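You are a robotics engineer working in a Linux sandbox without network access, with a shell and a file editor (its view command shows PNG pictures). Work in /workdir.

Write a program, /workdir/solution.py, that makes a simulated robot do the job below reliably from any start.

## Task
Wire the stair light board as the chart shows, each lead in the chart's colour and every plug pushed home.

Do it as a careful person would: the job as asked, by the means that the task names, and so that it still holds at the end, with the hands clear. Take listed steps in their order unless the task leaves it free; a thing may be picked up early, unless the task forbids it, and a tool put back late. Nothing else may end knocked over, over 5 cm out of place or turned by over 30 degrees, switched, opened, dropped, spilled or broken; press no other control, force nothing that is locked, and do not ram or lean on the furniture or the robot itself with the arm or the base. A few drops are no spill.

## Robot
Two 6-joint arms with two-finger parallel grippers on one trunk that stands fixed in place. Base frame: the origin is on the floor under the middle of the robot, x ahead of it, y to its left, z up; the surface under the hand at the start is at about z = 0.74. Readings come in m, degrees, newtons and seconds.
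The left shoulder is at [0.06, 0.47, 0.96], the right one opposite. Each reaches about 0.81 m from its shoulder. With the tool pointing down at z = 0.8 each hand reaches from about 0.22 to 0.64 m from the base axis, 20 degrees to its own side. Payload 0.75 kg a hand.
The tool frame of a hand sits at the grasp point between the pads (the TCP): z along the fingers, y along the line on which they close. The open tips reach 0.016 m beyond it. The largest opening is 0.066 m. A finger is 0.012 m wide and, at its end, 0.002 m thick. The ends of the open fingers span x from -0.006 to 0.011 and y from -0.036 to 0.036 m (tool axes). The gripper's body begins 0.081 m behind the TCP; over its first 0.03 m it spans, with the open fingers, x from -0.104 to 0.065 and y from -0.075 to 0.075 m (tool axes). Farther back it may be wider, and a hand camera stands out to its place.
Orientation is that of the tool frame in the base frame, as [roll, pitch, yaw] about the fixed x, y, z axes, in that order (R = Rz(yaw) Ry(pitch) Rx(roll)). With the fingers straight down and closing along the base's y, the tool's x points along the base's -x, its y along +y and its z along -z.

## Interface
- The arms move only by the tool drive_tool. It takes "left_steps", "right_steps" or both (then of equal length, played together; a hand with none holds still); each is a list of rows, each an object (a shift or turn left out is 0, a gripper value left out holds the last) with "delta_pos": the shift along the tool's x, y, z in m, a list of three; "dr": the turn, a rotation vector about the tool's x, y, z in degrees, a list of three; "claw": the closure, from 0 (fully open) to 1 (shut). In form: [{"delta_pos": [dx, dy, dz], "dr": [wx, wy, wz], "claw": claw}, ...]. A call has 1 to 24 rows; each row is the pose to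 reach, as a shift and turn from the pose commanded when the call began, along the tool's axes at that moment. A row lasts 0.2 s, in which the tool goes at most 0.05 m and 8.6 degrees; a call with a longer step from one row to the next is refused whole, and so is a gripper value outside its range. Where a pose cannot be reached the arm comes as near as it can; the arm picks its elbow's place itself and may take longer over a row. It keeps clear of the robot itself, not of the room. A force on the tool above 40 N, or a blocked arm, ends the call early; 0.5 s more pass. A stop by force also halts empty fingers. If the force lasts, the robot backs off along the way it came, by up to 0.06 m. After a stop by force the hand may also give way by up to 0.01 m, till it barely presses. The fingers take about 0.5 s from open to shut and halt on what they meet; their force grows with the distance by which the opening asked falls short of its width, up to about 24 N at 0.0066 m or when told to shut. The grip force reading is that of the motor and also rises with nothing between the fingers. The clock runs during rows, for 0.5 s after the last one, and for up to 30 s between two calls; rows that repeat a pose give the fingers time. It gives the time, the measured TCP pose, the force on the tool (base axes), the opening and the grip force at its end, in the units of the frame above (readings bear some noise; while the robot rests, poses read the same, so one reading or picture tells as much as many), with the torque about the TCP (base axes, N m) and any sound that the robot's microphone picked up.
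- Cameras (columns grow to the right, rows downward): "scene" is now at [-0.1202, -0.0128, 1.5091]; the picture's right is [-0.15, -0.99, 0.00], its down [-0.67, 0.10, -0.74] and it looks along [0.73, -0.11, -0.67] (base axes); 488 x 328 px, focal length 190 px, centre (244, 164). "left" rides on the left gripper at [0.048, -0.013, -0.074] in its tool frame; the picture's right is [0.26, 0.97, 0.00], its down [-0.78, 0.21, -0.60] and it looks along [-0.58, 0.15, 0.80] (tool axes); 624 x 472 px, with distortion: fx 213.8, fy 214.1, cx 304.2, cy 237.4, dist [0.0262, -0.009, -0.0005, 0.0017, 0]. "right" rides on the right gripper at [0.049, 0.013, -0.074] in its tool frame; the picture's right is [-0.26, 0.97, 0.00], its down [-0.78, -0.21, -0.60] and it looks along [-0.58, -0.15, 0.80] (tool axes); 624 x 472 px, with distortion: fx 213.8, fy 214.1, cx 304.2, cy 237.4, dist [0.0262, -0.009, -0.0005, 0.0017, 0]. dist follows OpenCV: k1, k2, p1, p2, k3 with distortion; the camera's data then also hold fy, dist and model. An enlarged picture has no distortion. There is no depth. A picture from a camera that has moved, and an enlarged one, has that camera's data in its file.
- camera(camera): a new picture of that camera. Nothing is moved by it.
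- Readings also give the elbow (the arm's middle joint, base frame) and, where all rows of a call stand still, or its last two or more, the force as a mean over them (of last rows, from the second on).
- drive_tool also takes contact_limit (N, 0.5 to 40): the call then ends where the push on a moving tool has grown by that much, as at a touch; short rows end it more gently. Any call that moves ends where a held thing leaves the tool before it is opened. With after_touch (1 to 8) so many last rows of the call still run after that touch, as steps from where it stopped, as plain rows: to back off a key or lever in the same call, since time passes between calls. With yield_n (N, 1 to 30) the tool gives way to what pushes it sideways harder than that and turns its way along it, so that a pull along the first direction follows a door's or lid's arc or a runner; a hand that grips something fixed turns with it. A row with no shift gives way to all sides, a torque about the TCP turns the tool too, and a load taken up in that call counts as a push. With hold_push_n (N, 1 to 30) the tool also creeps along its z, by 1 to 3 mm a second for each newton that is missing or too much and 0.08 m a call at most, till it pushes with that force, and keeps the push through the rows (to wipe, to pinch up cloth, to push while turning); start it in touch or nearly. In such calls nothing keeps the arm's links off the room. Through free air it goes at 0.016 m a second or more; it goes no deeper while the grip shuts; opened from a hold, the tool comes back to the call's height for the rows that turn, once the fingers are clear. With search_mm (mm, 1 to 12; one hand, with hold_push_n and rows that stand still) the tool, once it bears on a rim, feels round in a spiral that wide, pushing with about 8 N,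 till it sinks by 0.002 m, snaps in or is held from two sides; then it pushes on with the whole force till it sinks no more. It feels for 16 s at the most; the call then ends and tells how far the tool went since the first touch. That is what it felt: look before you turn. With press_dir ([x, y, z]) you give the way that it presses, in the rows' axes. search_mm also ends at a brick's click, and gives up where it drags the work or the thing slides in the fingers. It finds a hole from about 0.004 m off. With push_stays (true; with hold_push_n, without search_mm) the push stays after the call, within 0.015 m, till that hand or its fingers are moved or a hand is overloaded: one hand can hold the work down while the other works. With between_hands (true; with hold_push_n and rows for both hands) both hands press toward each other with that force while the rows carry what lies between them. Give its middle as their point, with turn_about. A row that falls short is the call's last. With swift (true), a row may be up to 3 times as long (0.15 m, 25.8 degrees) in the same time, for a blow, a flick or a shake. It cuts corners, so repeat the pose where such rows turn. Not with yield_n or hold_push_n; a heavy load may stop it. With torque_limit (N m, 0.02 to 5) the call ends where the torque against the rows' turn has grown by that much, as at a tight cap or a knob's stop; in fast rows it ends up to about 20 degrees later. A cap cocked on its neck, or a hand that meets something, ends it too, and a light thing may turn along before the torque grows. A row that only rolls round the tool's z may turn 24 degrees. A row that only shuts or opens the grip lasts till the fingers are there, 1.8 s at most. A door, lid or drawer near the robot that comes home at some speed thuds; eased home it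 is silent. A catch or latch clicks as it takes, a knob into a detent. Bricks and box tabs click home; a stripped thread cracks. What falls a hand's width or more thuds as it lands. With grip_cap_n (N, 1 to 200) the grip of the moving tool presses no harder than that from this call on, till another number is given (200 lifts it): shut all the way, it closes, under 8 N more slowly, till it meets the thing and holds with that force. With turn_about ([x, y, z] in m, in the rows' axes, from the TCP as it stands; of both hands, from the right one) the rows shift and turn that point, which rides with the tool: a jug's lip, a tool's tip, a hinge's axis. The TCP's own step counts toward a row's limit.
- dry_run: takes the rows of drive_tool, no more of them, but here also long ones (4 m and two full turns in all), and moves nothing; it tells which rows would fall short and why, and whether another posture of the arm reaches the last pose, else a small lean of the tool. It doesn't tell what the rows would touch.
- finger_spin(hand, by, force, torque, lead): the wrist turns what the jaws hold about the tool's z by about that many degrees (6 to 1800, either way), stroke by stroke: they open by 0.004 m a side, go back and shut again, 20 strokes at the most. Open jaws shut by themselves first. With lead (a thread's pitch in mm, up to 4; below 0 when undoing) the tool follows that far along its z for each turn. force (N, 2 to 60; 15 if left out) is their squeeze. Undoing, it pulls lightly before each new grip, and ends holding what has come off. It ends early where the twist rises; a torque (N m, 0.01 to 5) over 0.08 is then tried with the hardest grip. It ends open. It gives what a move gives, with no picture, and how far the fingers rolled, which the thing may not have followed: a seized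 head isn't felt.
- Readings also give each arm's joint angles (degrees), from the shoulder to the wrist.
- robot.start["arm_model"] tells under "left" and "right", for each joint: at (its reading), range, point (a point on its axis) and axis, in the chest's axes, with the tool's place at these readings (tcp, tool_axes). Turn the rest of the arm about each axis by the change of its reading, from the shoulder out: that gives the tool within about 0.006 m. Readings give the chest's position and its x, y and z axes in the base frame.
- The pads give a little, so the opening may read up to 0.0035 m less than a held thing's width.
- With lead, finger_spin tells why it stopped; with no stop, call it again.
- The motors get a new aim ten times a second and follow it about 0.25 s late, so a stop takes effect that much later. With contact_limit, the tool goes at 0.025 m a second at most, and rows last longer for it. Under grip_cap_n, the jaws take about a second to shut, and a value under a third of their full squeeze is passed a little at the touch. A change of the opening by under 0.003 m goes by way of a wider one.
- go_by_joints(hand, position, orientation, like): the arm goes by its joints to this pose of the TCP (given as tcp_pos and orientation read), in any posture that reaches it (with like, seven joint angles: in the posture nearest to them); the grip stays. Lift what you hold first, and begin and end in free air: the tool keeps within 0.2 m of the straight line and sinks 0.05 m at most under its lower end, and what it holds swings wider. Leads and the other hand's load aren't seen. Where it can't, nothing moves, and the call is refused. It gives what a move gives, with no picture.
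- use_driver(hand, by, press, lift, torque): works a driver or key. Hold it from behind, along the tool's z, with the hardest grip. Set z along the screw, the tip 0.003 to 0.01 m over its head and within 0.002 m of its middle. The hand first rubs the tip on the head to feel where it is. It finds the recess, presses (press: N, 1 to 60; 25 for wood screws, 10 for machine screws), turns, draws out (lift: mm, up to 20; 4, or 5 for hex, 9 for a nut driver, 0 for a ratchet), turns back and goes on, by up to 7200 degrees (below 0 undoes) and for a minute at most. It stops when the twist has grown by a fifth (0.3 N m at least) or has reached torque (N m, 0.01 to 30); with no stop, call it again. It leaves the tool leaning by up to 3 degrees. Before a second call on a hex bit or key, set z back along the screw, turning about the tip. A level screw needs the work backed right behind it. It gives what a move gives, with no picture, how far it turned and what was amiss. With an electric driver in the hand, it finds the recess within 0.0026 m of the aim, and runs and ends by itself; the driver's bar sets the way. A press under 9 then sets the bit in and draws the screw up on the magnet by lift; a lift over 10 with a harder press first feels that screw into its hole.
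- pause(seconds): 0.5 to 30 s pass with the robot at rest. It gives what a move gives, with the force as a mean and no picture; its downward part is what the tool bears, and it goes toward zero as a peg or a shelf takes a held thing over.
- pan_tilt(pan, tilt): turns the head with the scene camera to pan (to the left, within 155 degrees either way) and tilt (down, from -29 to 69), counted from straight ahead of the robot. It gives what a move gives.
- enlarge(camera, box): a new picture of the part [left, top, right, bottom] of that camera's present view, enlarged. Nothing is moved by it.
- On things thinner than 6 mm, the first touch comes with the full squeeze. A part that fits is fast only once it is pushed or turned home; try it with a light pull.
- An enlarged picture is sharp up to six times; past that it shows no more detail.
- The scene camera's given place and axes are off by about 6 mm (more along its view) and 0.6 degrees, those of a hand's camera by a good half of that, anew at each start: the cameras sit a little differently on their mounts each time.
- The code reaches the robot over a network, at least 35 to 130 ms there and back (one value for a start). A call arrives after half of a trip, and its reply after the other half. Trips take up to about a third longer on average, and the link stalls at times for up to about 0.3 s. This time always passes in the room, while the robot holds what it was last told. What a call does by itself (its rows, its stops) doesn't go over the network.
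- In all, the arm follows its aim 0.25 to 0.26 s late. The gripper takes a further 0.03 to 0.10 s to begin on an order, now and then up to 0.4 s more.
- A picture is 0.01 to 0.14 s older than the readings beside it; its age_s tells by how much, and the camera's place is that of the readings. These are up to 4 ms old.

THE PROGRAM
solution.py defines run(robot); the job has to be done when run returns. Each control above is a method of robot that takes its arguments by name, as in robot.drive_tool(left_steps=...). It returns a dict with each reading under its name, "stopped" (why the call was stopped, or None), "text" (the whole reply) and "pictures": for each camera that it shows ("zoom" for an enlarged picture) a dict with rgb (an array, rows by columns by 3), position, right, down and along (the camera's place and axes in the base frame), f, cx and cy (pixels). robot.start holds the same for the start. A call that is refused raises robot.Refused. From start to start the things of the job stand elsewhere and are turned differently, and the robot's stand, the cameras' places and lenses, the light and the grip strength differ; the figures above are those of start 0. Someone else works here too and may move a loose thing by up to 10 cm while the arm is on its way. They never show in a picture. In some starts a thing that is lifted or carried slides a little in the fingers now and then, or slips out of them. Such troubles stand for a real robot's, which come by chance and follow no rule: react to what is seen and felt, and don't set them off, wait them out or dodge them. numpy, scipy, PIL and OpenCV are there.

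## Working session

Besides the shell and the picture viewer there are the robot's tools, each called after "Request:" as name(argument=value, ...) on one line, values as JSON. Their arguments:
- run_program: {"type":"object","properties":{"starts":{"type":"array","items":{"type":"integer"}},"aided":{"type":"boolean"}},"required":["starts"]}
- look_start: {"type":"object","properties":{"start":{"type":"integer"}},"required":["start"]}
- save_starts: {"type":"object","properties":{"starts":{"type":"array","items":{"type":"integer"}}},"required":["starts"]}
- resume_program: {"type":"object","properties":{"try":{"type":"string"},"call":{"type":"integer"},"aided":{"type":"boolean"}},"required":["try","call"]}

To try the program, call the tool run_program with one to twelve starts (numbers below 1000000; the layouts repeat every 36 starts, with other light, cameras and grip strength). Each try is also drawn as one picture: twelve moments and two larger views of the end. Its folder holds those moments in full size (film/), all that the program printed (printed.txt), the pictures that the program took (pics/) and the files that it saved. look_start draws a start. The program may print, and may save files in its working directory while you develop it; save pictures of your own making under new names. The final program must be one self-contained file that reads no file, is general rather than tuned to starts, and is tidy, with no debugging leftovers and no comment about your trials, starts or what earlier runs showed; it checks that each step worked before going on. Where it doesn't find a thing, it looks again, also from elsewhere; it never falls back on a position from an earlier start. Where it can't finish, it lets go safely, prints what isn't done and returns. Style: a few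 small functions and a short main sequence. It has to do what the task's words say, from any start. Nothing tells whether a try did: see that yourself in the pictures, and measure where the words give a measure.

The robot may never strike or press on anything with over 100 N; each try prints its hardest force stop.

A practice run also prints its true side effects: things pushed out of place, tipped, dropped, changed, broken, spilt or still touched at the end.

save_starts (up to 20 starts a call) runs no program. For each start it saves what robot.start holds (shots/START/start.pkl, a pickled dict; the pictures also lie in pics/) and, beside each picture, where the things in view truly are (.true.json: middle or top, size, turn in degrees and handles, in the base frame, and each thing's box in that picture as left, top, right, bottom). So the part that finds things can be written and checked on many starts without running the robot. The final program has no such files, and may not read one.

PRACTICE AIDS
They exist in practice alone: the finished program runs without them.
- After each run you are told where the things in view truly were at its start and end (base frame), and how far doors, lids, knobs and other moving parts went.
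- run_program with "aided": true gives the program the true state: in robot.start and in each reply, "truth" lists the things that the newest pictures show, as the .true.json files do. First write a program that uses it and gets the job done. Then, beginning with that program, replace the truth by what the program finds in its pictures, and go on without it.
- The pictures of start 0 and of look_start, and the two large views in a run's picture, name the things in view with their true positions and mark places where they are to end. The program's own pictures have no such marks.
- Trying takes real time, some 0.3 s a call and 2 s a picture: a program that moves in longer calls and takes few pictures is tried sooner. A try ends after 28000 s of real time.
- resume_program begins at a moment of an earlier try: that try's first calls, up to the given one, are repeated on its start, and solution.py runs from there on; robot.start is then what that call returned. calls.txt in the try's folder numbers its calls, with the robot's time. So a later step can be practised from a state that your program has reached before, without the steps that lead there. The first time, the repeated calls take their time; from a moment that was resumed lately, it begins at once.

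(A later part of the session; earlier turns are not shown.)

View /workdir/v/a.png

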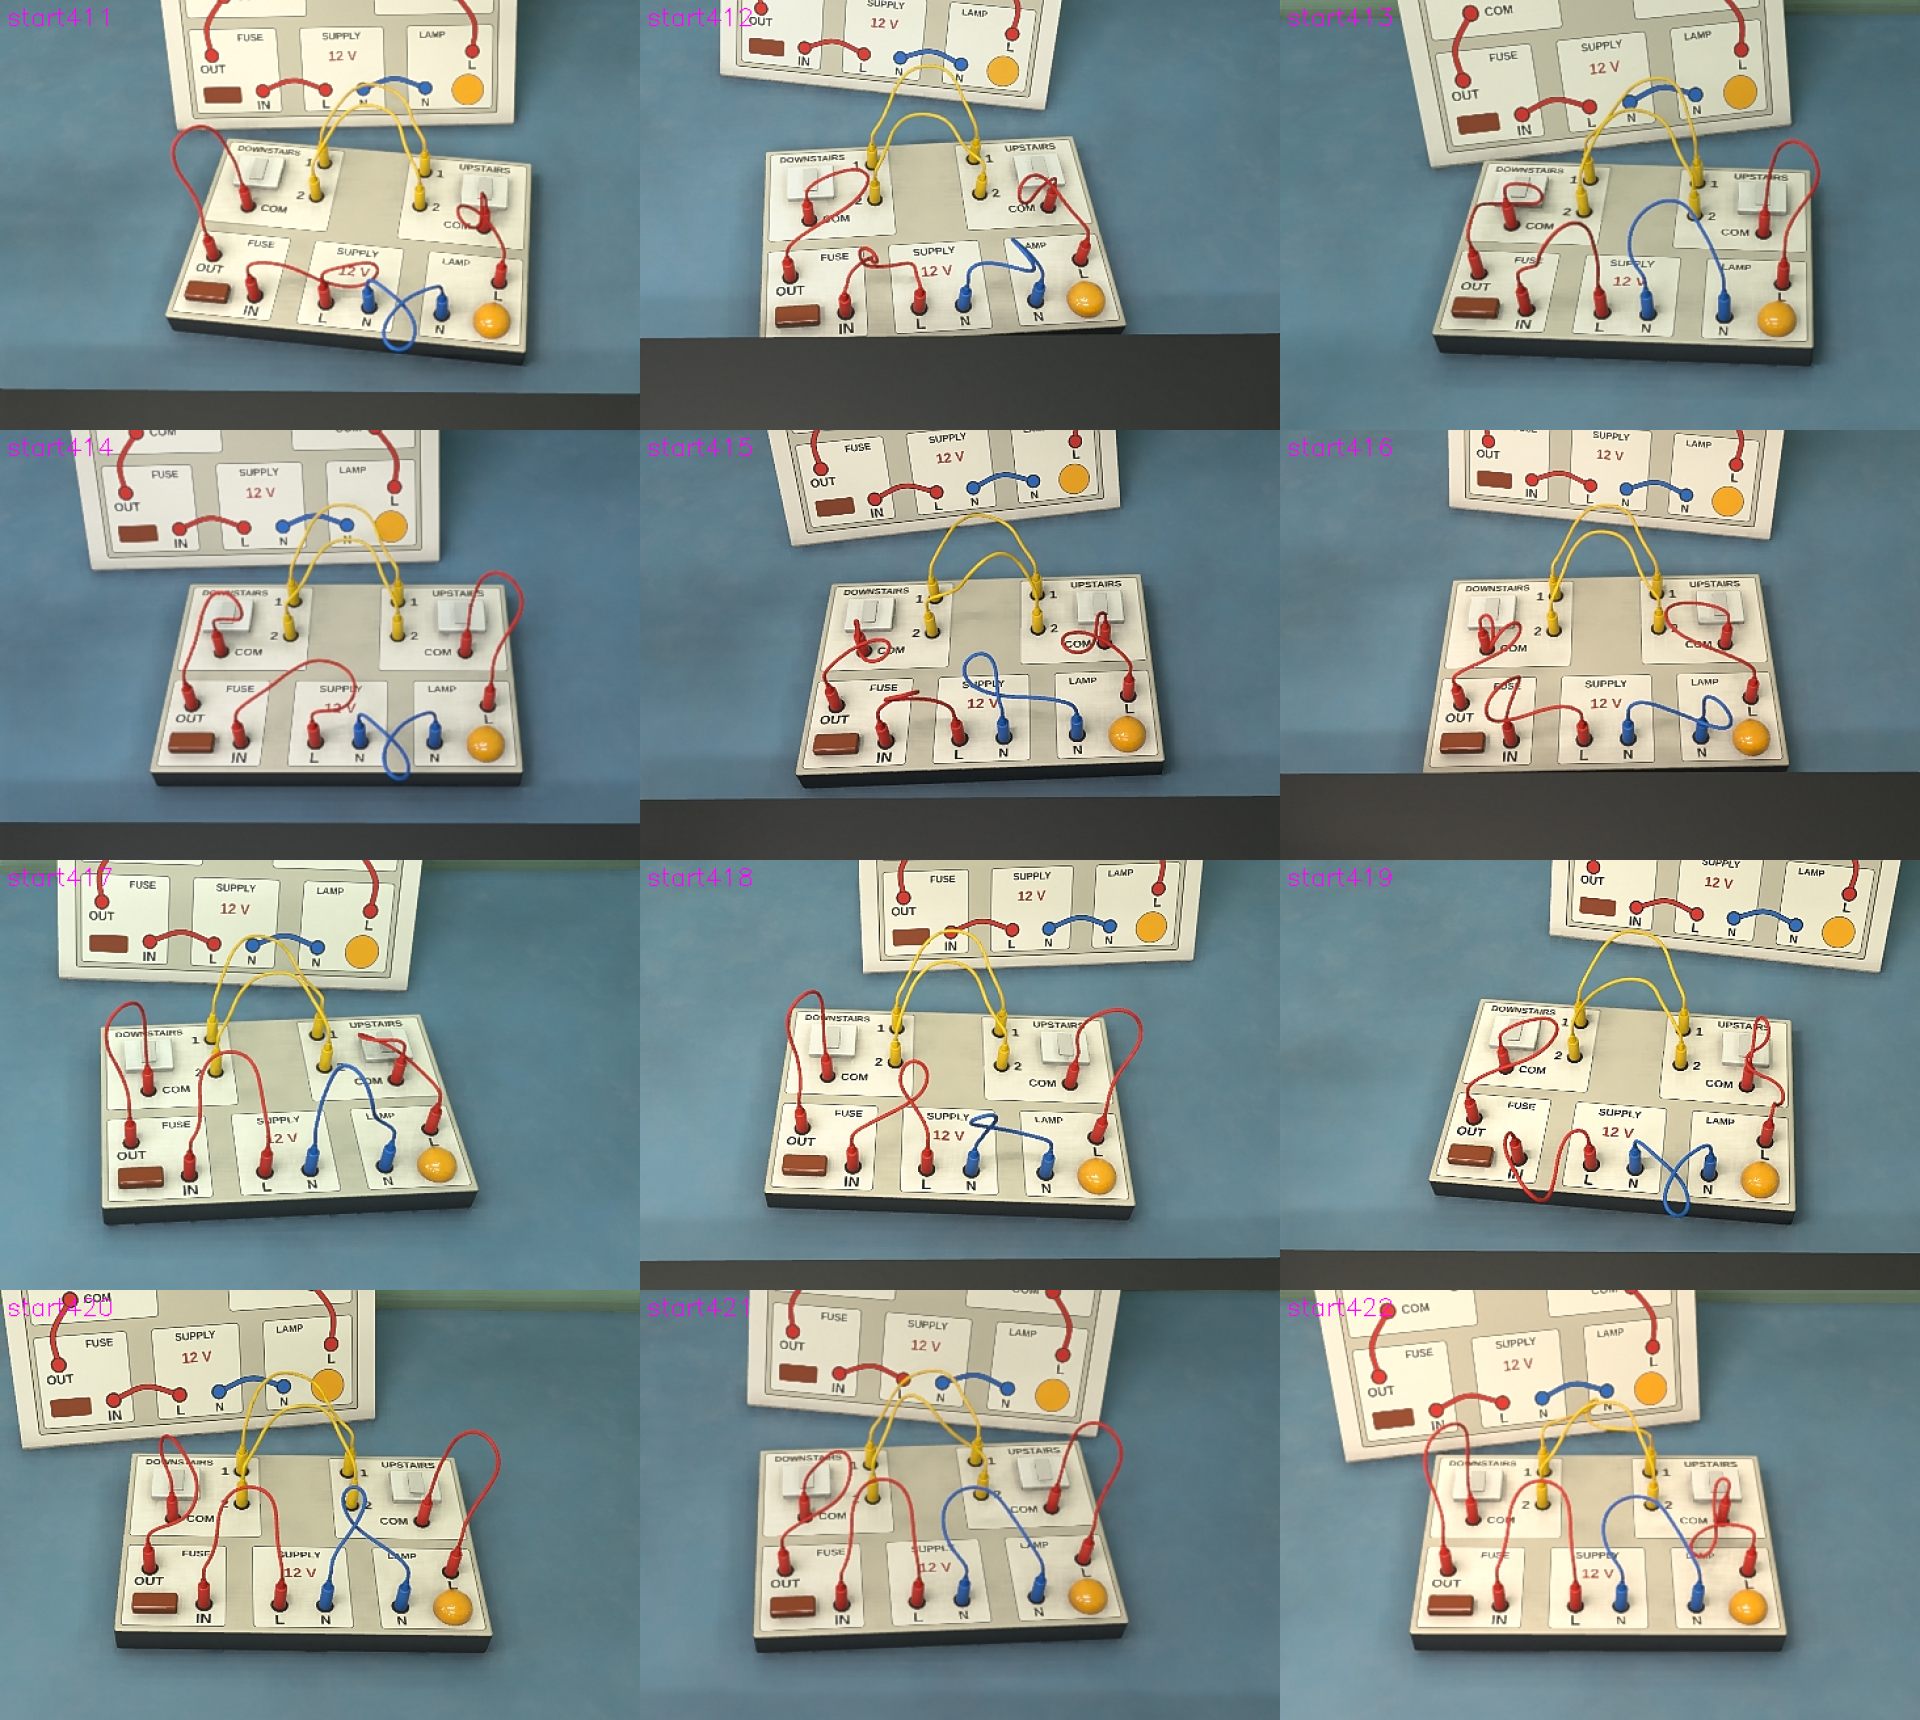

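View /workdir/v/b.png

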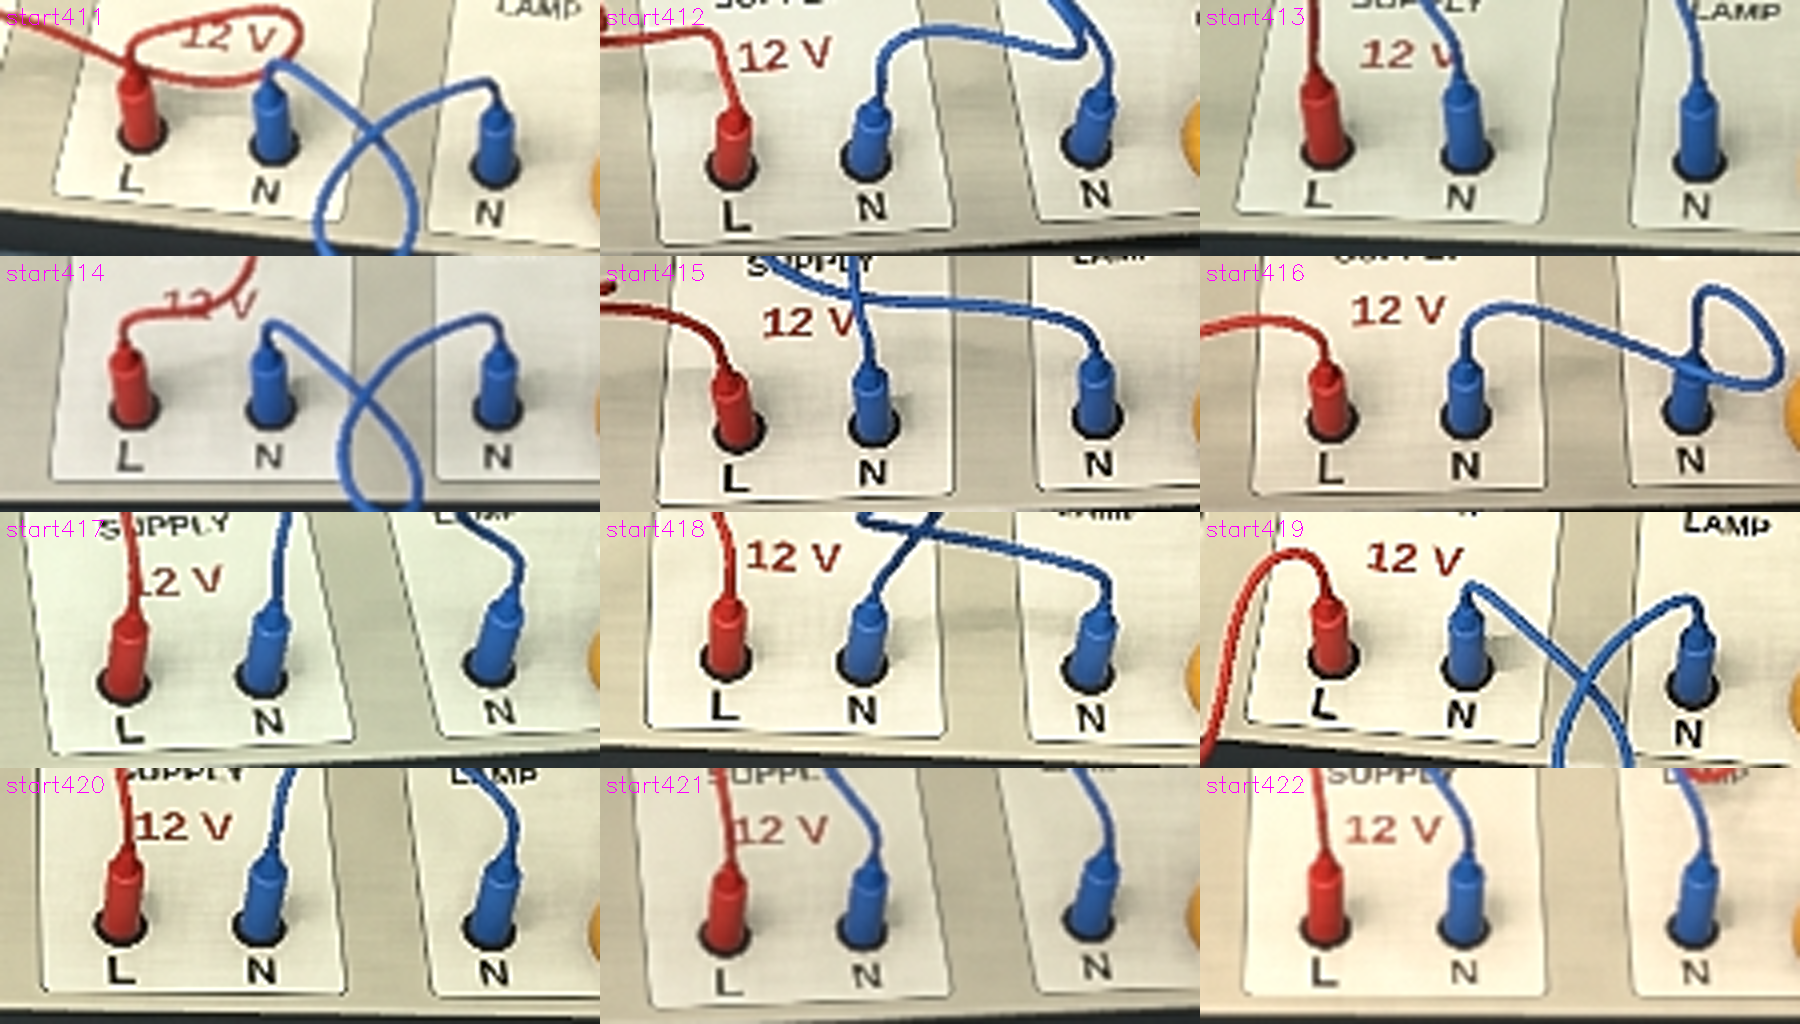

